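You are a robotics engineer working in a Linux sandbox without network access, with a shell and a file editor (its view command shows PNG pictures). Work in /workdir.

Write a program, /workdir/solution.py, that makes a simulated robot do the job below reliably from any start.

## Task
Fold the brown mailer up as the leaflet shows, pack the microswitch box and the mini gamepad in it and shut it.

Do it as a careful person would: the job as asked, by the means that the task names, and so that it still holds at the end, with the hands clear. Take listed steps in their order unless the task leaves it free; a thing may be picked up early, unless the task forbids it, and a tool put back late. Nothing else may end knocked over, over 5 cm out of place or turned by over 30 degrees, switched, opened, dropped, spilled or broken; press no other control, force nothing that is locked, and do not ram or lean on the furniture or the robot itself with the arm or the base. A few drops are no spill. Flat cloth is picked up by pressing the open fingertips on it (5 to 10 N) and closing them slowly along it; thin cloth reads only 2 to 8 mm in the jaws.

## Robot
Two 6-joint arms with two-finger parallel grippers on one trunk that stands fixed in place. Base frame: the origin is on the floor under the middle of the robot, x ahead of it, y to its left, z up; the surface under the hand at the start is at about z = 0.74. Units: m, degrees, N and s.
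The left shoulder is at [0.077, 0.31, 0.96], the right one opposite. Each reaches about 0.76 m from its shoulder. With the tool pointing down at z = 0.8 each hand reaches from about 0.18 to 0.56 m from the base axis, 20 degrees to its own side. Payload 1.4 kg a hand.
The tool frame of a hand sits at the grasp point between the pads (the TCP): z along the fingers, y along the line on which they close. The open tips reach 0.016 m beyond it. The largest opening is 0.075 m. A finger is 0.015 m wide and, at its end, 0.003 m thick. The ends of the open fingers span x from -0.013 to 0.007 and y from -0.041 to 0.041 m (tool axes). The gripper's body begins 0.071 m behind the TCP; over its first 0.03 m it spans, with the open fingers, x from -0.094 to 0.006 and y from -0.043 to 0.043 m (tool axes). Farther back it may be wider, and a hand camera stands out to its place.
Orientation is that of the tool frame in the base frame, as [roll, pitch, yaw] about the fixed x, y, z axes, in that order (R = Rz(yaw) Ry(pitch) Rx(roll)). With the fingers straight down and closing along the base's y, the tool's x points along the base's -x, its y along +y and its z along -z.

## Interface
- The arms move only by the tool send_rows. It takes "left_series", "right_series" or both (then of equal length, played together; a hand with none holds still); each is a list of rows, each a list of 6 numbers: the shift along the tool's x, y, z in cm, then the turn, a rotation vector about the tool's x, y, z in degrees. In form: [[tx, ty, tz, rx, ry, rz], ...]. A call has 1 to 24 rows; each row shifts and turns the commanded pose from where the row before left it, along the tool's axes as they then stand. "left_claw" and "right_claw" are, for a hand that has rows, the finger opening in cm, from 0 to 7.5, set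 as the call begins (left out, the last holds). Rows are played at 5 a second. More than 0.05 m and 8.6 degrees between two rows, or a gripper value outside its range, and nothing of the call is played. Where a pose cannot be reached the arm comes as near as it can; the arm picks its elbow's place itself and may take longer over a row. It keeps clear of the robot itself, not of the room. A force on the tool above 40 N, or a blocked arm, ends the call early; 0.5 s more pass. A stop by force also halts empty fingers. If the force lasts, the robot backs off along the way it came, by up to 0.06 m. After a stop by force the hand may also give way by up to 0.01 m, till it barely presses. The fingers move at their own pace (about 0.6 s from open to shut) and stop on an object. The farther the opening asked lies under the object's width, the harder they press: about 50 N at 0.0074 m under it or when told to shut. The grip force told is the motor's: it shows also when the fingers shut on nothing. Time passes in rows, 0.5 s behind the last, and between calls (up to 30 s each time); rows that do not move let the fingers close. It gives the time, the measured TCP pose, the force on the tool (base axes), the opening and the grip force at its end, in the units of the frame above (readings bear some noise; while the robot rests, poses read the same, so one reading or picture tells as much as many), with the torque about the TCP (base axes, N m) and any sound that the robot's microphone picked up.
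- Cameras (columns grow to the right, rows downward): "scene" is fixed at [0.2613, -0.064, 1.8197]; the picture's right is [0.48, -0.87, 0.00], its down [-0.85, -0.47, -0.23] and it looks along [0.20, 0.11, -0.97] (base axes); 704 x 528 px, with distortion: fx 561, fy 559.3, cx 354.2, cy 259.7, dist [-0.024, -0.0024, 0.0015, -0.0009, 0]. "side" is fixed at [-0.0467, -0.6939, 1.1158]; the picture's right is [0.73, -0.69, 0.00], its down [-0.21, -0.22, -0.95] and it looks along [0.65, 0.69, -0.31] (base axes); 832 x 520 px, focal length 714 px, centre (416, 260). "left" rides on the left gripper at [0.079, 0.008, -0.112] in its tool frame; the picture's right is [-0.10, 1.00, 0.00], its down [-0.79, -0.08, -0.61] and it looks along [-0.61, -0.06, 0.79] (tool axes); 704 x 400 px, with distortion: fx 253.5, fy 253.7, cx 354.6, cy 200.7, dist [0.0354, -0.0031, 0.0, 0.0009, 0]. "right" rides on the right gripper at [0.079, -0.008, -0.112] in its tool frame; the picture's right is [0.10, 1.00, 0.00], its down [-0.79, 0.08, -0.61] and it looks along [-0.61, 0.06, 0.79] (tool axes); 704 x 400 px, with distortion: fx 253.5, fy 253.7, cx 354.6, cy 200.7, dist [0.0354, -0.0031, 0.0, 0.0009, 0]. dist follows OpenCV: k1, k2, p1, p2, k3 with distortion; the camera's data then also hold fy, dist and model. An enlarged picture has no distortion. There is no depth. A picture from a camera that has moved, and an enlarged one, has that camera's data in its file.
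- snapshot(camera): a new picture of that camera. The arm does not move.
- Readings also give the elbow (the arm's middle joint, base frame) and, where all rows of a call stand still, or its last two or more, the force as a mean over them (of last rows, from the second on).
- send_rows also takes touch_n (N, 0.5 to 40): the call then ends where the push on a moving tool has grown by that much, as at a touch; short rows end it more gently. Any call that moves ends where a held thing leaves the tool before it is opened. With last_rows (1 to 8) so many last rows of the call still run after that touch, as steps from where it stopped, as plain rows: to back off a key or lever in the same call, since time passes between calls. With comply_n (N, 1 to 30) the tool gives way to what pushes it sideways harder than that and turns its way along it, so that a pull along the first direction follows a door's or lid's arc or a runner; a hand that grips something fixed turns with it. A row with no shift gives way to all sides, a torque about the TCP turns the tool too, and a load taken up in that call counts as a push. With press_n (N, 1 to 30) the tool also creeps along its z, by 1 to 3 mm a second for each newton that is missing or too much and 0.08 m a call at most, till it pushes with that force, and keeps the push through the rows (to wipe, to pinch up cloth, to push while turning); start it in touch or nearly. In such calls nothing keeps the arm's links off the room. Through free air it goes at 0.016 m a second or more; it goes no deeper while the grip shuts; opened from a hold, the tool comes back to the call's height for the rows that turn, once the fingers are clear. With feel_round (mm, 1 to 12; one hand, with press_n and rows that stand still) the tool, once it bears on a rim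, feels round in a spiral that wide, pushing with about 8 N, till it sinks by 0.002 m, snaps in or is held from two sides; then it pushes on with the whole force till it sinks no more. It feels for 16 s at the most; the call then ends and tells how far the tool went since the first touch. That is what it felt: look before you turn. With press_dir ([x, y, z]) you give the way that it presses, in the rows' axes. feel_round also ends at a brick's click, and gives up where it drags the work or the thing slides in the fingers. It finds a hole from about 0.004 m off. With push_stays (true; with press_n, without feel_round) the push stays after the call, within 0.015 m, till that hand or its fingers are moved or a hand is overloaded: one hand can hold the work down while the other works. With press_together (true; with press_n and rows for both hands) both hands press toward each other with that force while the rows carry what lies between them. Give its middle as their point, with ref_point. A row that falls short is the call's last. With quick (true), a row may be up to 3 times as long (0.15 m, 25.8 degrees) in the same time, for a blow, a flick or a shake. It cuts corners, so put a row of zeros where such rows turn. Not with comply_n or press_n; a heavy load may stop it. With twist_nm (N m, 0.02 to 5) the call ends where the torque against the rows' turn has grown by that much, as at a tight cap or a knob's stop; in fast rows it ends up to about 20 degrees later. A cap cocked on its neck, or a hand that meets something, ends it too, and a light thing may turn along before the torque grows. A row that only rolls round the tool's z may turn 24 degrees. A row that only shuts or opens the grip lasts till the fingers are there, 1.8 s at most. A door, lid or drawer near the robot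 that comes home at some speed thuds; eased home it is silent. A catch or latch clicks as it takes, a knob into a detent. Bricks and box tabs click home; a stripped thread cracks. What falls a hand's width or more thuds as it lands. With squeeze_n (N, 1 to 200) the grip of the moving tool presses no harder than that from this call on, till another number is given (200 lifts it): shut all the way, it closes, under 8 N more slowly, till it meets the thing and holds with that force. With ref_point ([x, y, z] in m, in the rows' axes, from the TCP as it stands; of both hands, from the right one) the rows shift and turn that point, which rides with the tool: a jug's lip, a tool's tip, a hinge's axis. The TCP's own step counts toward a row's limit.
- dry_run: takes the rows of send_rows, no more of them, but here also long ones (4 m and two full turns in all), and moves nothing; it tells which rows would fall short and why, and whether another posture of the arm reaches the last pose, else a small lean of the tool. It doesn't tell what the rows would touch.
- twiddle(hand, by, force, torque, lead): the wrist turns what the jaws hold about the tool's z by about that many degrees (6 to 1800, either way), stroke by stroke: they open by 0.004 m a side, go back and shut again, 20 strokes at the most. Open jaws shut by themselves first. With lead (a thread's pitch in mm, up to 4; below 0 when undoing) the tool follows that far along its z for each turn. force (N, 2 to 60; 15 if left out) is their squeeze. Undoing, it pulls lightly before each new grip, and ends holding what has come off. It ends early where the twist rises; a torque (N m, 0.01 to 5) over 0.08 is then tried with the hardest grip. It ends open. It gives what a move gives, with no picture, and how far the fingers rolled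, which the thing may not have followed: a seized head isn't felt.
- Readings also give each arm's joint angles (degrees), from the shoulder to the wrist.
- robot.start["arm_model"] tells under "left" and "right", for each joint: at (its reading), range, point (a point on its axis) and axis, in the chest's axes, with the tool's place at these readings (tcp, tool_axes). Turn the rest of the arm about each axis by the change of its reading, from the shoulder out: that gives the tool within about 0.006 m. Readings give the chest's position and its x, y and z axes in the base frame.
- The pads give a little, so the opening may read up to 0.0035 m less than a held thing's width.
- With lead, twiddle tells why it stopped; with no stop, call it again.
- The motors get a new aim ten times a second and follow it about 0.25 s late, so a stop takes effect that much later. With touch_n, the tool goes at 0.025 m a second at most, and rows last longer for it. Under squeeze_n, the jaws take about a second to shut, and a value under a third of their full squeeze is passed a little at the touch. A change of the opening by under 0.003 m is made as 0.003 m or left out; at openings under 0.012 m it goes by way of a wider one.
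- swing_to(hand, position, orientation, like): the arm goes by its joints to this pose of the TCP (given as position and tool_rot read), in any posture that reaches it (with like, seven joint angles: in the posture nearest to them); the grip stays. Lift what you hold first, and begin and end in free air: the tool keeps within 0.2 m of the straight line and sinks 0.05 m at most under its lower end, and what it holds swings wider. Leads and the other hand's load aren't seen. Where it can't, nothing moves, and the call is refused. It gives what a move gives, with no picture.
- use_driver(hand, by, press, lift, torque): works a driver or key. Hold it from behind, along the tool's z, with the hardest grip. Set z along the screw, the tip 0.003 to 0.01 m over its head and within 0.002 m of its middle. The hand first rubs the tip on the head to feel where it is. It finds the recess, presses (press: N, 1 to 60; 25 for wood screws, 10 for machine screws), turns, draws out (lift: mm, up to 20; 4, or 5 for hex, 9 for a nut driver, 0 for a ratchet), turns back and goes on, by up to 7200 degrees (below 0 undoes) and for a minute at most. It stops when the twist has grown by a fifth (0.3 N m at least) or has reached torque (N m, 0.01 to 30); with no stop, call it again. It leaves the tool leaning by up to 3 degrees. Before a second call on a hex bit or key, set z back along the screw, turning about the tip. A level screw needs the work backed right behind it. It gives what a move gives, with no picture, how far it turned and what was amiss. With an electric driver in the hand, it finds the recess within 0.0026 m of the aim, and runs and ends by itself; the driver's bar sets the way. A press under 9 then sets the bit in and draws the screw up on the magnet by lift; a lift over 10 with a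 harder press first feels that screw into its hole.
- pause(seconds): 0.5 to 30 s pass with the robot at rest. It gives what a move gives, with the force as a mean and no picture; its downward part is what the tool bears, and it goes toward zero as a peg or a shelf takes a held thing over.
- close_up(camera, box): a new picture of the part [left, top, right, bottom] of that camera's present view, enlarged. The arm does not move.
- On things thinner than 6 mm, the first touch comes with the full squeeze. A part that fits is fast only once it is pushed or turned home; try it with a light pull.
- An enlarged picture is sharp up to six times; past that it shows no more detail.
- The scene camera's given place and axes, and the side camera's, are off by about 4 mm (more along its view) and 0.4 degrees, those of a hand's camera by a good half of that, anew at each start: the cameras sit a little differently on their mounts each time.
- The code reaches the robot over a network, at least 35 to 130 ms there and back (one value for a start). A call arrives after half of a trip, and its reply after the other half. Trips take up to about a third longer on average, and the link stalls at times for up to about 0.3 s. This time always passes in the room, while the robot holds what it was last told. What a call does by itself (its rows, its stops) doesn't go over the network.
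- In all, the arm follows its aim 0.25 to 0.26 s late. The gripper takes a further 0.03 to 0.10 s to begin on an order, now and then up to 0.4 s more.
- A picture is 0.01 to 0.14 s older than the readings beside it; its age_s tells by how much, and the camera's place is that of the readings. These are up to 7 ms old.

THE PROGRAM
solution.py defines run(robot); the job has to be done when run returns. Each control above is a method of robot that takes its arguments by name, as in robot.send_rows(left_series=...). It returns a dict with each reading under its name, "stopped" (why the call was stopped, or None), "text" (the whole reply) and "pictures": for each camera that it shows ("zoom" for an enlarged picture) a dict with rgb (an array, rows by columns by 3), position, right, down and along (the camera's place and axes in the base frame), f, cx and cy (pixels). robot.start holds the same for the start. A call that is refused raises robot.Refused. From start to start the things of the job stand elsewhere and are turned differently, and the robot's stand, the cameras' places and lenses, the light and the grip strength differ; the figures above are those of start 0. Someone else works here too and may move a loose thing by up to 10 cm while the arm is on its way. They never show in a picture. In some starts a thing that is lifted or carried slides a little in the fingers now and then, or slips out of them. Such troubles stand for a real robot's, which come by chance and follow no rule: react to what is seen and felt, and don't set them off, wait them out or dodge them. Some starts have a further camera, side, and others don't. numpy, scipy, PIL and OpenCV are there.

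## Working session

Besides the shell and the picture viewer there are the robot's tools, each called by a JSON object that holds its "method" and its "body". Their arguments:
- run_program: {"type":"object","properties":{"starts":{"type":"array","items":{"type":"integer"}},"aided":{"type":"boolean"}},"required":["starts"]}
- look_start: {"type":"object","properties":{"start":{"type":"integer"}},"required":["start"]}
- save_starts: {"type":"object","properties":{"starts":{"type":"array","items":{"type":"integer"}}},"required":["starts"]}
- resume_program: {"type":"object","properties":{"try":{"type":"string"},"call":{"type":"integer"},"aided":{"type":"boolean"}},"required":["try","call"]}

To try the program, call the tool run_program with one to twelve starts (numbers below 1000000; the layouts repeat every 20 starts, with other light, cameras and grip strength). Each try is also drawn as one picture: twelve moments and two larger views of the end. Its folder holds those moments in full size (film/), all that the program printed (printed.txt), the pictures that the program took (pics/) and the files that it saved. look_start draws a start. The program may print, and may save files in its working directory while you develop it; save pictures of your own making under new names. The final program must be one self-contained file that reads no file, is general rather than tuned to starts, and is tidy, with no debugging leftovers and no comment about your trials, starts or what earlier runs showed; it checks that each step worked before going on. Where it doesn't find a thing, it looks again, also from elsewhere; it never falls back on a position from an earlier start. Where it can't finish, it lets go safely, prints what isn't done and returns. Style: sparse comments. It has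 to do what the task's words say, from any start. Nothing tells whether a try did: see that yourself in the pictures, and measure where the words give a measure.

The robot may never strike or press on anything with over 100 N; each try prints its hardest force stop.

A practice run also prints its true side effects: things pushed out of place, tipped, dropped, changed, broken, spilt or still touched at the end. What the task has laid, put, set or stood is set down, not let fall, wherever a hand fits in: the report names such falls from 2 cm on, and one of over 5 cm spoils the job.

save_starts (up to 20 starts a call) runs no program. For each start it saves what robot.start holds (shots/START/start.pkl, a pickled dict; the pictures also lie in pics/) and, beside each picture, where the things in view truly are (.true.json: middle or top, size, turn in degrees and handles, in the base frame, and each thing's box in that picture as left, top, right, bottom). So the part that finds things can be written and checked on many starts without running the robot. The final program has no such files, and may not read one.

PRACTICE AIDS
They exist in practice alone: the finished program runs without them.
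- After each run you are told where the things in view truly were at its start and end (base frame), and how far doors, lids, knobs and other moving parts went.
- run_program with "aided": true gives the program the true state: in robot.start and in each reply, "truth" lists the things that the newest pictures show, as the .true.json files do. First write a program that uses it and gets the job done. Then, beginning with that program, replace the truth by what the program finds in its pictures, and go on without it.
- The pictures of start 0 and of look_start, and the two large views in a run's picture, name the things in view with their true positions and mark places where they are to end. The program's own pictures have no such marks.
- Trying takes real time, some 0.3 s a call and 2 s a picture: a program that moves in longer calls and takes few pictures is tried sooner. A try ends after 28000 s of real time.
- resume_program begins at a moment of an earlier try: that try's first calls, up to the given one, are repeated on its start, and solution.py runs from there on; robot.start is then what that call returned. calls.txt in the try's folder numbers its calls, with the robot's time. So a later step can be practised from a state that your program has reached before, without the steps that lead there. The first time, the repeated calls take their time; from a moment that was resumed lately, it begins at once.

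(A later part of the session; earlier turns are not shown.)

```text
truly, parts that move: brown mailer left outer wall turns from 90 (shut) to 0 (open) degrees: -0 at the start, -0.7 to 90.5 on the way, 89.5 at the end; brown mailer left wall top turns from 90 (shut) to 0 (open) degrees: -0 at the start, -0 to 99 on the way, 90.1 at the end; brown mailer left inner wall turns from 90 (shut) to 0 (open) degrees: -0 at the start, -0 to 110.4 on the way, 89.2 at the end; brown mailer left front ear turns from 90 (shut) to 0 (open) degrees: -0 at the start, -0 to 172 on the way, 89.4 at the end; brown mailer left back ear turns from 90 (shut) to 0 (open) degrees: 0 at the start, -0.1 to 169.4 on the way, 89.5 at the end; brown mailer front wall turns from 90 (shut) to 0 (open) degrees: 0 at the start, -5.6 to 92.5 on the way, 89.2 at the end; brown mailer back wall turns from 90 (shut) to 0 (open) degrees: -0 at the start, -0 to 139.2 on the way, 91.2 at the end; brown mailer left lid wing turns from 90 (shut) to 0 (open) degrees: 0 at the start, -0.1 to 169.2 on the way, 92.4 at the end
The mailer is folded, packed and shut.

start 223: the program ran to its end; ended at 811 s after 547 calls; force stops 0; side effects: none; picture: runs/107_start223/film.png
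truly, at the start (base frame, m): brown mailer middle [0.267, -0.097, 0.741], turned -65.0 degrees; microswitch box middle [0.301, -0.399, 0.748], turned -4.0 degrees; brown mailer inside top [0.271, -0.095, 0.743], turned -65.0 degrees; mini gamepad middle [0.382, 0.214, 0.748], turned 122.0 degrees; brown mailer right wall top middle [0.33, -0.234, 0.741], turned to -0.0 degrees (shut 90.0, open 0.0); brown mailer left back ear middle [0.295, 0.034, 0.741], turned to 0.0 degrees (shut 90.0, open 0.0); brown mailer right outer wall middle [0.316, -0.204, 0.741], turned to -0.0 degrees (shut 90.0, open 0.0); brown mailer right inner wall middle [0.343, -0.263, 0.741], turned to -0.0 degrees (shut 90.0, open 0.0); brown mailer left outer wall middle [0.218, 0.011, 0.741], turned to -0.0 degrees (shut 90.0, open 0.0); brown mailer left wall top middle [0.205, 0.04, 0.741], turned to -0.0 degrees (shut 90.0, open 0.0); brown mailer right front ear middle [0.24, -0.228, 0.741], turned to -0.0 degrees (shut 90.0, open 0.0); brown mailer left inner wall middle [0.191, 0.07, 0.741], turned to -0.0 degrees (shut 90.0, open 0.0); brown mailer right back ear middle [0.384, -0.161, 0.741], turned to 0.0 degrees (shut 90.0, open 0.0); brown mailer left lid wing middle [0.373, 0.059, 0.741], turned to 0.0 degrees (shut 90.0, open 0.0); brown mailer back wall middle [0.341, -0.063, 0.741], turned to -0.0 degrees (shut 90.0, open 0.0); brown mailer left front ear middle [0.15, -0.032, 0.741], turned to -0.0 degrees (shut 90.0, open 0.0)
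truly, at the end (base frame, m): brown mailer middle [0.387, -0.004, 0.741], turned -84.0 degrees; microswitch box middle [0.39, -0.005, 0.751], turned 93.0 degrees; brown mailer inside top [0.391, -0.004, 0.743], turned -84.0 degrees; mini gamepad middle [0.386, -0.007, 0.768], turned 96.0 degrees; yellow t-shirt middle [0.549, 0.417, 0.772], its own corners (two of the hem, then the upper outer ends) [[0.545, 0.496, 0.741], [0.553, 0.424, 0.741], [0.451, 0.368, 0.741], [0.626, 0.472, 0.741]], the middle of its top edge [0.527, 0.333, 0.745], 20% lying open; brown mailer right wall top middle [0.396, -0.089, 0.8], turned to 90.5 degrees (shut 90.0, open 0.0); brown mailer left wall top middle [0.378, 0.081, 0.801], turned to 89.8 degrees (shut 90.0, open 0.0); brown mailer right outer wall middle [0.396, -0.092, 0.771], turned to 89.5 degrees (shut 90.0, open 0.0); brown mailer left outer wall middle [0.378, 0.084, 0.771], turned to 89.5 degrees (shut 90.0, open 0.0); brown mailer left front ear middle [0.349, 0.077, 0.77], turned to 89.4 degrees (shut 90.0, open 0.0); brown mailer right inner wall middle [0.395, -0.085, 0.772], turned to 88.8 degrees (shut 90.0, open 0.0); brown mailer left inner wall middle [0.378, 0.077, 0.772], turned to 89.5 degrees (shut 90.0, open 0.0); brown mailer right lid wing middle [0.396, -0.08, 0.777], turned to 92.3 degrees (shut 90.0, open 0.0); brown mailer left lid wing middle [0.38, 0.071, 0.777], turned to 94.5 degrees (shut 90.0, open 0.0); brown mailer left back ear middle [0.406, 0.083, 0.769], turned to 89.5 degrees (shut 90.0, open 0.0); brown mailer lid middle [0.387, -0.004, 0.798], turned to 91.5 degrees (shut 90.0, open 0.0)
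truly, parts that move: brown mailer right wall top turns from 90 (shut) to 0 (open) degrees: -0 at the start, -0 to 99.1 on the way, 90.5 at the end; brown mailer left back ear turns from 90 (shut) to 0 (open) degrees: 0 at the start, -0.1 to 170 on the way, 89.5 at the end; brown mailer right outer wall turns from 90 (shut) to 0 (open) degrees: -0 at the start, -0.7 to 90.4 on the way, 89.5 at the end; brown mailer right inner wall turns from 90 (shut) to 0 (open) degrees: -0 at the start, -0 to 108.5 on the way, 88.8 at the end; brown mailer left outer wall turns from 90 (shut) to 0 (open) degrees: -0 at the start, -0.7 to 90.4 on the way, 89.5 at the end; brown mailer left wall top turns from 90 (shut) to 0 (open) degrees: -0 at the start, -0 to 99.2 on the way, 89.8 at the end; brown mailer right front ear turns from 90 (shut) to 0 (open) degrees: -0 at the start, -0 to 167.3 on the way, 89.4 at the end; brown mailer left inner wall turns from 90 (shut) to 0 (open) degrees: -0 at the start, -0 to 109.7 on the way, 89.5 at the end
The mailer is folded, packed and shut.
```

```bash
cd /workdir; python3 - <<'EOF'
import glob,cv2,numpy as np
from PIL import Image
print(Image.open('runs/107_start212/film.png').size)
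tiles=[]
for s in range(212,224):
    z=sorted(glob.glob(f'runs/107_start{s}/pics/*_zoom.png'))[-1]; r=sorted(glob.glob(f'runs/107_start{s}/pics/*_right.png'))[-1]
    a=cv2.imread(z); h,w=a.shape[:2]; a=cv2.resize(a[h//4:3*h//4+40,w//4-20:3*w//4+20],(260,260))
    b=cv2.imread(r); b=cv2.resize(b[40:360,180:524],(280,260))
    t=np.hstack([a,b]); cv2.putText(t,str(s),(5,20),0,.7,(0,255,255),2); tiles.append(t)
cv2.imwrite('tmp/ends107.png',np.vstack([np.hstack(tiles[i:i+3]) for i in range(0,12,3)]))
EOF
cat runs/107_start2*/printed.txt | sort | uniq -c | cut -c1-200 | head; for s in runs/107_start2*; do echo $s $(grep -ciE 'thud|crack' $s/calls.txt); done
```

```text
(1280, 1000)
     12 The mailer is folded, packed and shut.
runs/107_start212 0
runs/107_start213 0
runs/107_start214 0
runs/107_start215 0
runs/107_start216 0
runs/107_start217 0
runs/107_start218 0
runs/107_start219 0
runs/107_start220 0
runs/107_start221 0
runs/107_start222 0
runs/107_start223 0
```

View /workdir/tmp/ends107.png

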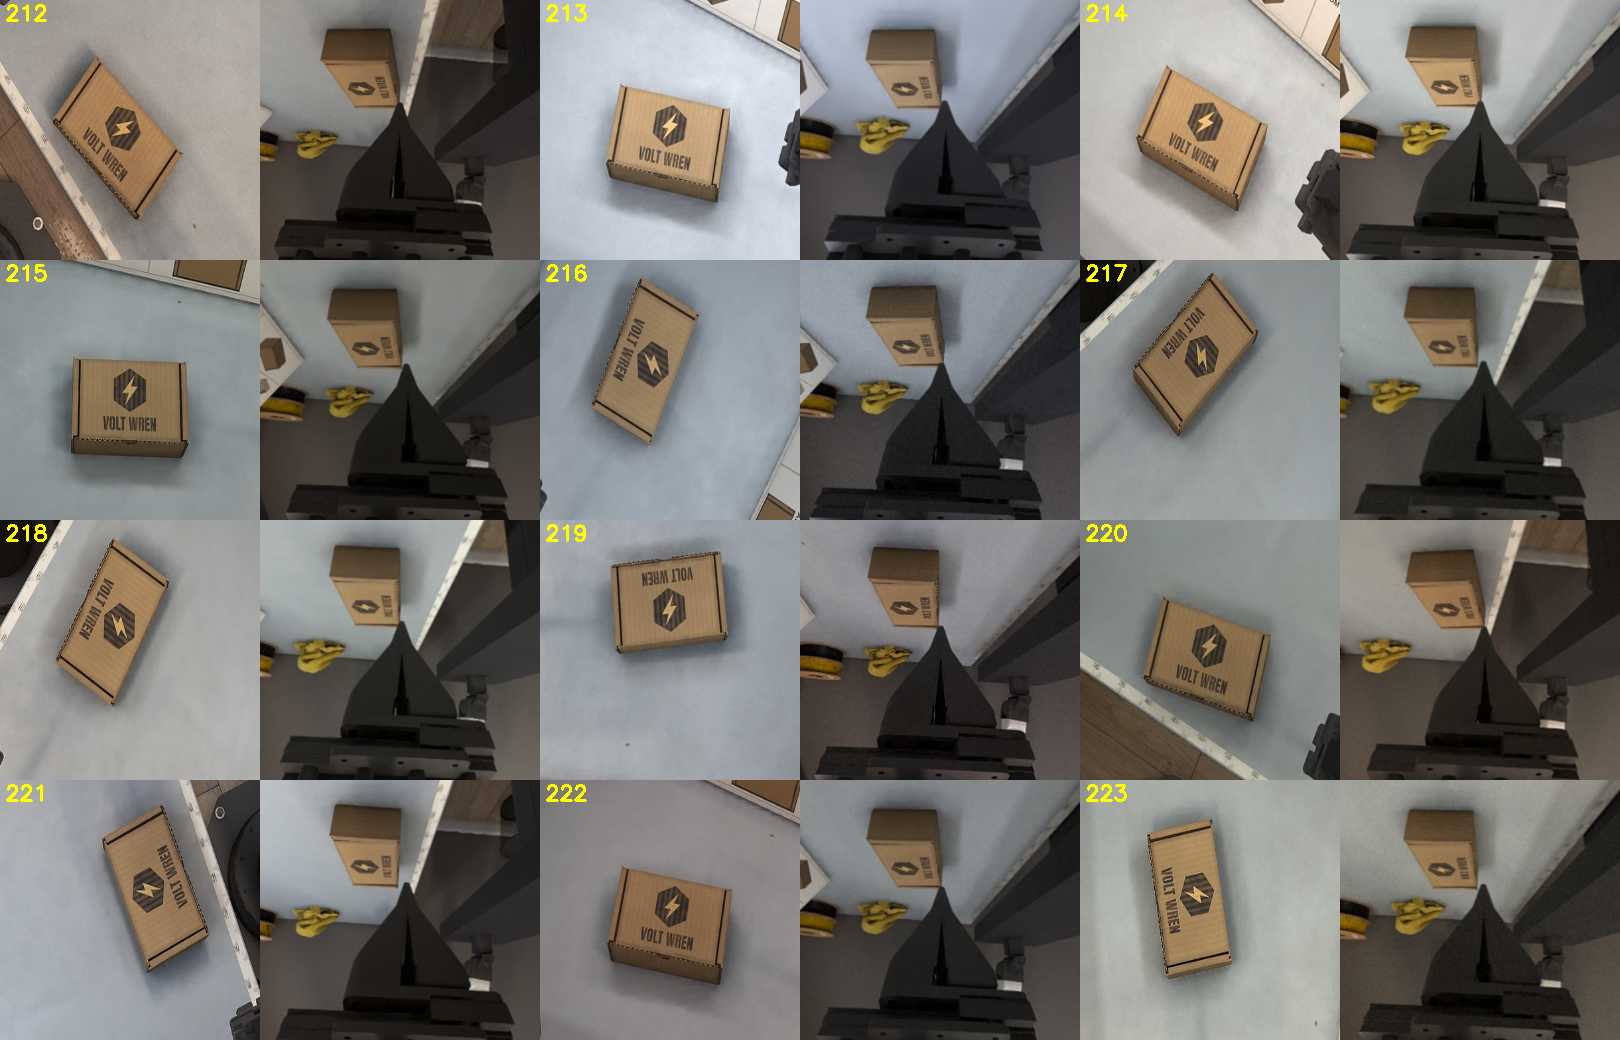

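View /workdir/runs/107_start221/film.png

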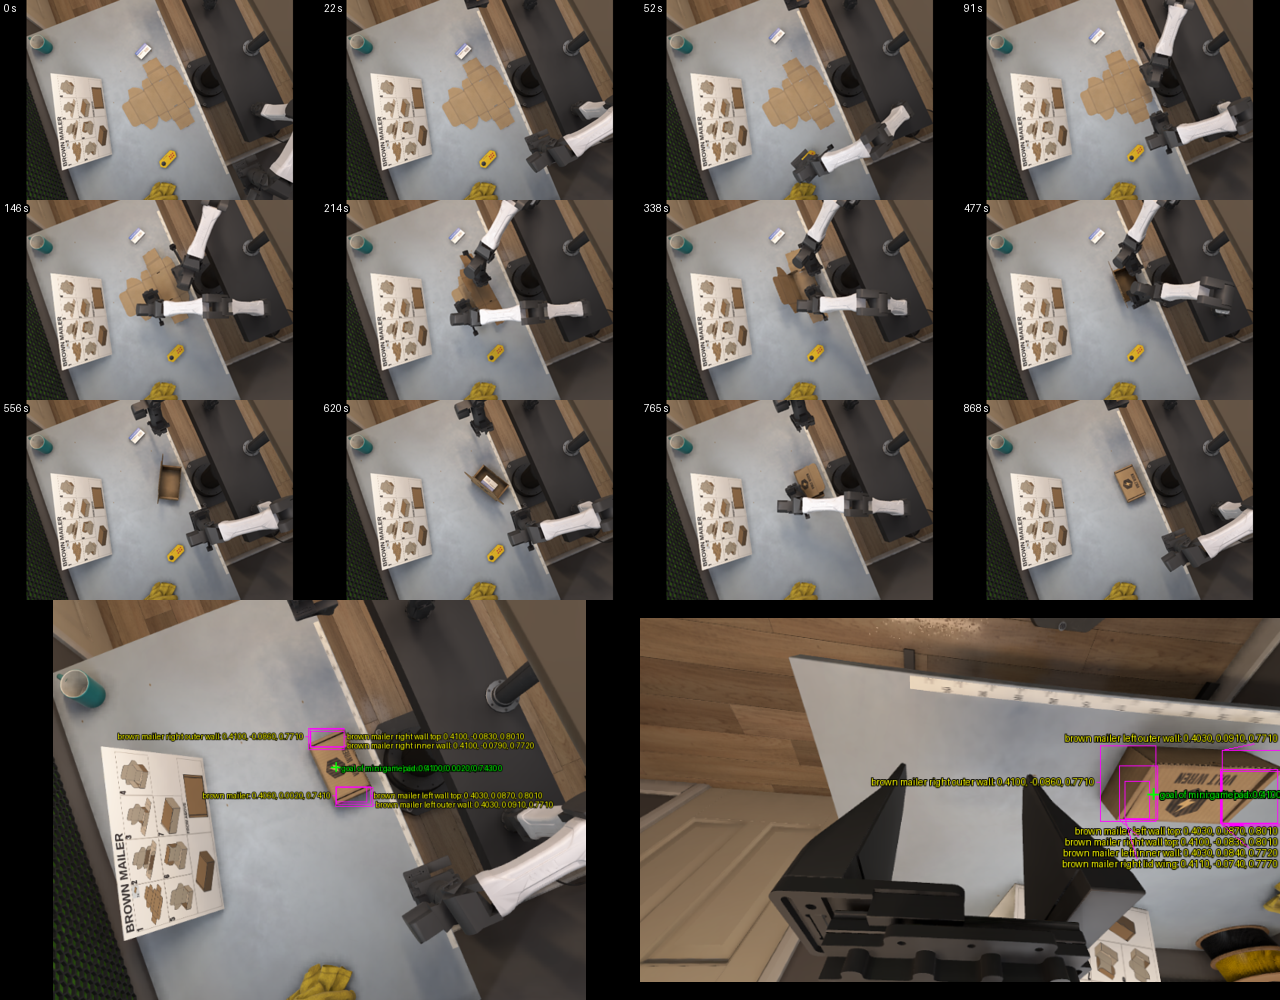

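```bash
cd /workdir; sed -n 1,480p solution.py
```

```text
"""Fold the mailer, pack the microswitch box and the gamepad in it, and shut it.

Units are mm, degrees and N. The mailer's frame lies on the table under the middle of
its base, with x to the right and y toward the lid; its pose is (x, y, yaw).
"""
import re
from collections import namedtuple
from contextlib import suppress
from itertools import cycle

import cv2
import numpy as np
from scipy.optimize import least_squares
from scipy.spatial.transform import Rotation

TABLE = 740
SQUARE = -90
HANDS = ('left', 'right')
SIDE = {'left': -1, 'right': 1}
OTHER = {'left': 'right', 'right': 'left'}
TIP = np.array([0., 0, 16])
ZERO = np.zeros(3)
DOWN = np.diag([-1., 1, -1])
CELL = 2
PLAN_X, PLAN_Y = np.arange(100., 720, CELL), np.arange(-620., 620, CELL)

Command = namedtuple('Command', 'position R roll margin')


class Failed(Exception):
    pass


def turn(vector):
    """Rotation matrix of a rotation vector."""
    return cv2.Rodrigues(np.radians(np.asarray(vector, float)))[0]


def turn_of(R):
    return Rotation.from_matrix(R).as_rotvec(degrees=True)


def about_x(angle):
    return turn([angle, 0, 0])


def about_z(angle):
    return turn([0, 0, angle])


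def polar(angle):
    return np.array([np.cos(np.radians(angle)), np.sin(np.radians(angle))])


def bearing(vector):
    return np.degrees(np.arctan2(vector[1], vector[0]))


def wrap(angle, period=360):
    return (angle + period / 2) % period - period / 2


def unit(vector):
    return vector / (np.linalg.norm(vector, axis=-1, keepdims=True) + 1e-9)


def ramp(value, low, high):
    return np.clip((value - low) / (high - low), 0, 1)


def sample(image, uv):
    uv = np.asarray(uv, 'f4')
    return cv2.remap(image, uv[..., 0].copy(), uv[..., 1].copy(), cv2.INTER_LINEAR, borderMode=cv2.BORDER_REPLICATE)


def plan_points(height):
    """A grid over the table, with x down its rows."""
    return np.dstack(np.meshgrid(PLAN_X, PLAN_Y, [TABLE + height], indexing='ij'))


def tool(heading, toward=0, lean=0):
    """Fingers down, gripper body toward `heading`, tips leaning toward `toward` (degrees left of +y)."""
    way = about_z(toward) @ [0, 1, 0]
    return turn(np.cross([0, 0, -1], way) * lean) @ about_z(heading + 90) @ DOWN


def spin_between(start, end):
    """The turn from one command to the next; the long way round where the wrist has to roll that way."""
    spin = turn_of(start.R.T @ end.R)
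    return spin * (1 - 360 / np.linalg.norm(spin)) if spin[2] * (end.roll - start.roll) < -90 * 90 else spin


def jaw(R, width, side, x=0, z=16):
    """A point of the tool on that finger which lies toward `side`."""
    return np.array([x, np.sign(R[:, 1] @ side) * width / 2, z])


class Arm:
    """Kinematics of one arm, and how its true pose differs from its readings."""
    JOINTS = [0, 1, 3, 4, 5, 6]
    # degrees per N m: what the servos yield, and what bends beyond the encoders
    SERVO = np.degrees(1 / np.array([80, 80, 80, 11, 11, 11.]))
    FLEX = np.array([.04, .04, .04, .8, .9, .6])
    MOST_STRAIN = 9.5
    # joint offsets, camera mount (shift, turn), arm mount (shift, turn)
    SPREAD = np.repeat([.8, 3, 2, .25, 15, .6], 3)

    def __init__(self, model, chest):
        self.at, self.limits, points, axes = (np.array(model[key], float)[self.JOINTS]
                                              for key in ('at', 'range', 'point', 'axis'))
        self.points, self.axes = 1e3 * (points + chest), unit(axes)
        self.tcp = 1e3 * (np.array(model['tcp']) + chest)
        u, _, v = np.linalg.svd(np.array(model['tool_axes']).T)
        self.R = u @ v
        self.side = -np.sign(self.points[0, 1])
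        self.error = np.zeros(18)
        self.home = self.inverse(np.array([400, self.points[0, 1], 800]), DOWN)[0]

    def forward(self, q):
        R, t, points, axes = np.eye(3), ZERO, [], []
        for point, axis, angle in zip(self.points, self.axes, q - self.at):
            points.append(R @ point + t)
            axes.append(R @ axis)
            Q = turn(axis * angle)
            R, t = R @ Q, t + R @ (point - Q @ point)
        return R @ self.tcp + t, R @ self.R, np.array(points), np.array(axes)

    def inverse(self, p, R):
        """Joint angles for a pose, and their distance from the limits (negative if out of reach)."""
        swing = bearing(p - 190 * R[:, 2] - self.points[0])
        roll = wrap(swing - bearing(-R[:, 0]))
        q = np.array([self.side * swing, 35, 90, 40, 90, np.clip(self.side * roll, -100, 100)])
        for _ in range(40):
            a, A, points, axes = self.forward(q)
            miss = np.r_[p - a, 200 * np.radians(turn_of(R @ A.T))]
            if np.linalg.norm(miss) < .1:
                return q, np.abs(q[:, None] - self.limits).min()
            J = np.vstack([np.cross(axes, a - points).T, 200 * axes.T])
            step = np.degrees(np.linalg.solve(J.T @ J + 20 * np.eye(6), J.T @ miss))
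            q = np.clip(q + step * min(1, 25 / np.abs(step).max()), *self.limits.T)
        return q, -np.linalg.norm(miss)

    def sag(self, q):
        p, R, points, axes = self.forward(q)
        weights = [(1, 10, points[2]), (2, 10, points[2:4].mean(0)), (3, 4.5, points[4]),
                   (4, 4, points[5]), (5, 7, p - R @ [20, 0, 130])]
        torque = sum(-w * np.cross(axes, at - points)[:, 2] * (np.arange(6) <= k) for k, w, at in weights)
        return self.FLEX * (torque / 1e3 - [0, 9, 5, .3, 0, 0])

    def true_pose(self, q, error=None, sag=None):
        e = self.error if error is None else error
        p, R = self.forward(q + e[:6] + (self.sag(q) if sag is None else sag))[:2]
        Q = turn(e[15:])
        return self.points[0] + Q @ (p - self.points[0]) + e[12:15], Q @ R

    def home_miss(self, error):
        """How far from its reading these errors put the hand in the middle of its range, where it is off by little."""
        return self.true_pose(self.home, error)[0] - self.forward(self.home)[0]

    def command(self, point, R, force=ZERO, at=TIP):
        """The pose to command so that the tool's point `at` truly lies on `point` and pushes with `force`."""
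        Q = turn(self.error[15:]).T
        point = self.points[0] + Q @ (point - self.error[12:15] - self.points[0])
        q, margin = self.inverse(point - Q @ R @ at, Q @ R)
        _, _, points, axes = self.forward(q)
        strain = np.cross(axes, point - points) @ force / 1e3 * (self.SERVO + self.FLEX)
        q = q - self.error[:6] - self.sag(q) + strain * min(1, self.MOST_STRAIN / (np.abs(strain).max() + 1e-9))
        if margin >= 0:
            margin = min((q - self.limits[:, 0]).min(), (self.limits[:, 1] - q).min())
        return Command(*self.forward(q)[:2], self.side * q[5], margin)


class Camera:
    """One picture, with the lens and the pose that it was taken with."""

    def __init__(self, name, data):
        self.name, self.rgb = name, np.asarray(data['rgb'])
        self.position = 1e3 * np.array(data['position'], float)
        self.axes = np.column_stack([data['right'], data['down'], data['along']])
        self.focal = np.array([data['f'], data.get('fy') or data['f']])
        self.centre = np.array([data['cx'], data['cy']])
        self.dist = np.zeros(5) if data.get('dist') is None else np.array(data['dist'], float)
        self.size = np.array(self.rgb.shape[1::-1])

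    def table_colour(self):
        points = plan_points(0)[100:240:3, 85:-85:3]
        colours = sample(self.rgb, self.project(points))[self.sees(points)].astype(float)
        colours = colours[colours.sum(1) > .6 * np.percentile(colours.sum(1), 70)]
        warmth = (colours[:, 0] - colours[:, 2]) / colours.sum(1)
        return np.median(colours[warmth <= np.median(warmth)], 0)

    def classify(self, table):
        """Sort the pixels by their colour relative to the table's."""
        r, g, b = cv2.split(cv2.GaussianBlur((self.rgb / table).astype('f4'), (0, 0), .7))
        total = r + g + b + .2
        self.light, self.brown = np.log(total / 3.2), (r - b) / total
        self.yellow, self.blue = ramp((g - b) / total, .16, .21), ramp(self.brown, -.04, -.09)
        warm = ramp(self.brown, .06, .11)
        self.card, self.dark = warm * (1 - self.yellow), (1 - warm) * ramp(self.light, -.6, -.85)

    def posed(self, position, axes):
        other = Camera.__new__(Camera)
        other.__dict__.update(self.__dict__, position=position, axes=axes)
        return other

    def nudged(self, error):
        return self.posed(self.position + error[:3], turn(error[3:]) @ self.axes)

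    def depth(self, points):
        return (points - self.position) @ self.axes[:, 2]

    def sees(self, points):
        uv = self.project(points)
        return (self.depth(points) > 30) & (uv > 3).all(-1) & (uv < self.size - 4).all(-1)

    def project(self, points):
        d = (points - self.position) @ self.axes
        x, y = (np.clip(d[..., k] / np.maximum(d[..., 2], 1), -3, 3) for k in (0, 1))
        k1, k2, p1, p2, k3 = self.dist
        r = np.minimum(x * x + y * y, 4)
        bent = [x * k + 2 * p1 * x * y + p2 * (r + 2 * x * x), y * k + p1 * (r + 2 * y * y) + 2 * p2 * x * y]
        return np.stack(bent, -1) * self.focal + self.centre


class Rig:
    """The robot, with moves and pictures in true coordinates."""

    def __init__(self, robot):
        self.robot = robot
        self.last = robot.start
        chest = np.array(self.last['chest position'])
        self.arms = {h: Arm(self.last['arm_model'][h], chest) for h in HANDS}
        self.aim = {h: self.reading(h) for h in HANDS}
        self.scene = Camera('scene', self.last['pictures']['scene'])
        self.scene_error = np.zeros(6)
        self.table_colours = {}
        self.clicks = 0

    def reading(self, hand):
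        R = Rotation.from_euler('xyz', self.last[hand + '_tool_rot'], degrees=True).as_matrix()
        return Command(1e3 * np.array(self.last[hand + '_position']), R, SIDE[hand] * self.joints(hand)[5], 0)

    def joints(self, hand):
        return np.array(self.last[hand + '_joint angles'], float)[Arm.JOINTS]

    def bent_joints(self, hand):
        q = self.joints(hand)
        strain = np.clip(self.arms[hand].inverse(*self.aim[hand][:2])[0] - q, -15, 15)
        return q - strain * Arm.FLEX / Arm.SERVO

    def pose(self, hand):
        return self.arms[hand].true_pose(self.bent_joints(hand))

    def tip(self, hand, at=TIP):
        p, R = self.pose(hand)
        return p + R @ at

    def width(self, hand):
        return 1e3 * self.last[hand + '_width']

    def rows(self, ways, step, swing):
        """Rows for each hand, and for each row the number of the waypoint that it leads to."""
        rows, leads_to = {h: [] for h in ways}, []
        now = {h: self.aim[h] for h in ways}
        for i in range(max(map(len, ways.values()))):
            goal = {h: way[min(i, len(way) - 1)] for h, way in ways.items()}
            shift = {h: goal[h].position - now[h].position for h in ways}
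            spin = {h: spin_between(now[h], goal[h]) for h in ways}
            n = max(max(np.linalg.norm(shift[h]) / step, np.linalg.norm(spin[h]) / swing) for h in ways)
            n = max(1, int(np.ceil(n)))
            for h in ways:
                for k in range(n):
                    R = now[h].R @ turn(spin[h] * k / n)
                    rows[h].append([float(v) for v in (*(R.T @ shift[h] / n / 10), *(spin[h] / n))])
            leads_to += [i] * n
            now = goal
        return rows, leads_to

    def move(self, ways, step=35, swing=8, claws=None, **options):
        """Play each hand's list of commands, all hands together."""
        for hand, way in ways.items():
            if any(command.margin < 0 for command in way):
                raise Failed(f'the {hand} hand cannot reach its place')
        rows, leads_to = self.rows(ways, step, swing)
        options.update({h + '_claw': mm / 10 for h, mm in (claws or {}).items()})
        for i in range(0, len(leads_to), 24):
            try:
                self.last = self.robot.send_rows(**{h + '_series': r[i:i + 24] for h, r in rows.items()}, **options)
            except self.robot.Refused as refusal:
                raise Failed(f'a move was refused: {refusal}')
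            text = self.last['text']
            self.clicks += len(re.findall('heard:.*click', text))
            if self.last['stopped'] or 'out of reach' in text:
                self.aim.update({h: self.reading(h) for h in ways})
                lost = re.search(r'row (\d+).*left the tool', text)
                if not lost:
                    raise Failed('an arm was stopped on its way')
                done = leads_to[min(i + int(lost.group(1)), len(leads_to)) - 1]
                return self.move({h: way[min(done, len(way) - 1):] for h, way in ways.items()}, step, swing)
        self.aim.update({h: way[-1] for h, way in ways.items()})

    def can(self, hand, *way):
        rows = {hand + '_series': self.rows({hand: way}, np.inf, np.inf)[0][hand]}
        return all(command.margin >= 0 for command in way) and 'fall short' not in self.robot.dry_run(**rows)['text']

    def settle(self, hand):
        """Command a hand to where it is, which ends its push and makes its aim known again."""
        self.aim[hand] = self.reading(hand)
        with suppress(self.robot.Refused):
            position, rot, joints = (self.last[f'{hand}_{key}'] for key in ('position', 'tool_rot', 'joint angles'))
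            self.last = self.robot.swing_to(hand=hand, position=position, orientation=rot, like=joints)

    def grip(self, hand, width, **options):
        self.move({hand: [self.aim[hand]] * 2}, claws={hand: width}, **options)

    def wait(self, seconds):
        self.last = self.robot.pause(seconds=seconds)

    def raw_picture(self, name, centre=None, span=None):
        """A camera's picture as reported; of the scene camera, enlarged to `span` around `centre` if given."""
        if centre is None:
            cam = Camera(name, self.robot.snapshot(camera=name)['pictures'][name])
        else:
            size = self.scene.size
            half = size / 2 * min(1, span * self.scene.focal[0] / self.scene.depth(centre) / size[1])
            middle = np.clip(self.scene.project(centre), half, size - half)
            box = [int(v) for v in (*(middle - half), *(middle + half))]
            cam = Camera(name, self.robot.close_up(camera=name, box=box)['pictures']['zoom'])
        if name in HANDS:
            p, R = self.reading(name)[:2]
            cam.mount = R.T @ (cam.position - p), R.T @ cam.axes
            cam.joints = self.bent_joints(name)
            cam.sag = self.arms[name].sag(cam.joints)
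        if name not in self.table_colours:
            self.table_colours[name] = cam.table_colour()
        cam.classify(self.table_colours[name])
        return cam

    def corrected(self, cam, error=None):
        if cam.name not in HANDS:
            return cam.nudged(self.scene_error if error is None else error)
        arm = self.arms[cam.name]
        e = arm.error if error is None else error
        p, R = arm.true_pose(cam.joints, e, cam.sag)
        return cam.posed(p + R @ (cam.mount[0] + e[6:9]), R @ turn(e[9:12]) @ cam.mount[1])

    def picture(self, name, centre=None, span=None):
        return self.corrected(self.raw_picture(name, centre, span))


def arc(x, y, radius, angles):
    return [tuple((x, y) + radius * polar(a)) for a in angles]


def mirrored(half):
    return half + [(-x, y) for x, y in half[::-1]]


Panel = namedtuple('Panel', 'parent pivot axis outline')
BACK, WALL_TOP, LID_END, TUCK_END = 51.5, 110.6, 209.8, 263.5
EAR_X, WING_X, INNER_X = 84.8, 76.7, 154.1


def blank():
    """The die-cut blank. Base and back wall both hinge on the table, as either may be the one that lies flat."""
    panels = {
        'base': (None, (0, BACK), (-1, 0), mirrored([(88.2, -BACK), (88.2, BACK)])),
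        'front': ('base', (0, -BACK), (-1, 0),
                  mirrored(arc(0, -WALL_TOP, 11, (70, 35, 0)) + [(85.5, -WALL_TOP), (85.5, -BACK)])),
        'back': (None, (0, BACK), (1, 0), mirrored([(85.5, BACK), (85.5, WALL_TOP)])),
        'lid': ('back', (0, WALL_TOP), (1, 0), mirrored([(78, WALL_TOP), (78, LID_END)])),
        'tuck': ('lid', (0, LID_END), (1, 0), mirrored([(72, LID_END)] + arc(50, TUCK_END - 22, 22, (0, 30, 60, 90))))}
    ear = [(EAR_X, 55), (128.5, 55), (132.5, 59), (132.5, 93.5), (108, 107.5), (EAR_X, 107.5)]
    wing = [(WING_X, 113), (90, 116), (104, 126), (127, 156), (127, 187), (78, 203.5), (WING_X, 203.5)]
    inner = [(INNER_X, 48.5), (211.5, 46), (211.5, 8), (214, 8)]
    for side, s in SIDE.items():
        for name, parent, outline in (
                ('front ear', 'front', [(x, -y) for x, y in ear]),
                ('back ear', 'back', ear),
                ('wing', 'lid', wing),
                ('outer', 'base', [(88.2, -53), (147.4, -53), (147.4, 53), (88.2, 53)]),
                ('top', f'{side} outer', [(147.4, -48.5), (INNER_X, -48.5), (INNER_X, 48.5), (147.4, 48.5)]),
                ('inner', f'{side} top', inner + [(x, -y) for x, y in inner[::-1]])):
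            panels[f'{side} {name}'] = parent, (s * outline[0][0], 0), (0, -s), [(s * x, y) for x, y in outline]
    return {name: Panel(parent, np.array([*pivot, 1.5]), np.array([*axis, 0.]), np.array(outline, 'f4'))
            for name, (parent, pivot, axis, outline) in panels.items()}


PANELS = blank()


def fold(angles):
    """Each panel's turn and shift from the flat blank, for these hinge angles."""
    frames = {None: (np.eye(3), ZERO)}
    for name, panel in PANELS.items():
        Q, (R, t) = turn(panel.axis * angles.get(name, 0)), frames[panel.parent]
        frames[name] = R @ Q, t + R @ (panel.pivot - Q @ panel.pivot)
    return frames


def on(name, angles, spot, z=1.5):
    R, t = fold(angles)[name]
    return R @ [*spot, z] + t


def placed(pose, points):
    return np.asarray(points, float) @ about_z(pose[2]).T + [pose[0], pose[1], TABLE]


class Touch(namedtuple('Touch', 'point R force at', defaults=(ZERO, TIP))):
    """The tool's point `at` on `point` of the mailer's frame, turned to R and pushing with `force`."""

    def beside(self, *shift):
        return Touch(np.add(self.point, shift), self.R, ZERO, self.at)

    def pushing(self, *force):
        return self._replace(force=np.array(force, float))

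    def leaning_out(self, crease, angle):
        """The same hold on a wall that leans outward from its crease at y = `crease`."""
        Q, pivot = about_x(-np.sign(crease) * angle), np.array([0, crease, 1.5])
        return self._replace(point=pivot + Q @ (self.point - pivot), R=Q @ self.R)


def finger_skin():
    points = []
    for z in np.arange(16, -62, -2.):
        edge = np.interp(-z, [-16, 3, 22, 35, 48], [-6, -25, -45, -60, -94])
        thickness = np.interp(-z, [-16, 10, 45, 62], [2, 7, 23, 25])
        for x in np.linspace(edge, 6, int((6 - edge) / 3) + 2):
            points += [(x, 0, z), (x, thickness * np.interp(x, [-94, -40, 6], [.3, .8, 1]), z)]
    return np.array(points)


FINGER = finger_skin()


def contact(name, angles, spot, R, moment=0, width=0, side=None):
    """Where the fingers, their tip over `spot`, first meet a panel's outer face, and the push for a hinge moment."""
    panel, (Q, t) = PANELS[name], fold(angles)[name]
    signs = (1, -1) if side is None else (np.sign(R[:, 1] @ side),)
    skin = np.concatenate([(FINGER + [0, width / 2, 0]) * [1, s, 1] for s in signs])
    flat = (skin - TIP - [0, np.mean(signs) * width / 2, 0]) @ R.T @ Q + [*spot, 0]
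    k = next(k for k in np.argsort(-flat[:, 2])
             if cv2.pointPolygonTest(panel.outline, flat[k, :2].tolist(), False) >= 0)
    lever = abs(np.cross(flat[k] - panel.pivot, panel.axis)[2])
    return Touch(Q @ [*flat[k, :2], 0] + t, R, Q[:, 2] * moment / max(lever, 15), skin[k])


def blend(table, u):
    """The row of a table for the value u of its first column."""
    first, *others = zip(*table)
    return [np.interp(u, first, column) for column in others]


Thing = namedtuple('Thing', 'name size')
SWITCH, PAD = Thing('microswitch box', (84, 52, 17)), Thing('mini gamepad', (110, 48, 17))
SURE = .47


def overhead(cam, image, height):
    points = plan_points(height)
    return sample(image, cam.project(points)) * cam.sees(points)


def match(layers):
    """The pose at which each layer's outlines stand out best from a band around them in its map, and the score."""
    corners = np.concatenate([outline for _, outlines in layers for outline in outlines])
    radius = np.linalg.norm(corners, axis=1).max() / CELL
    half, band = int(1.2 * radius) + 2, np.ones((2 * int(radius / 9) + 3,) * 2, 'u1')

    def best(yaw):
        response = 1
        for plan, outlines in layers:
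            mask = np.zeros((2 * half + 1,) * 2, 'u1')
            for outline in outlines:
                cells = outline @ about_z(yaw)[:2, :2].T / CELL + half
                cv2.fillPoly(mask, [np.round(cells[:, ::-1] * 16).astype('i4')], 1, shift=4)
            around = cv2.dilate(mask, band) - mask
```

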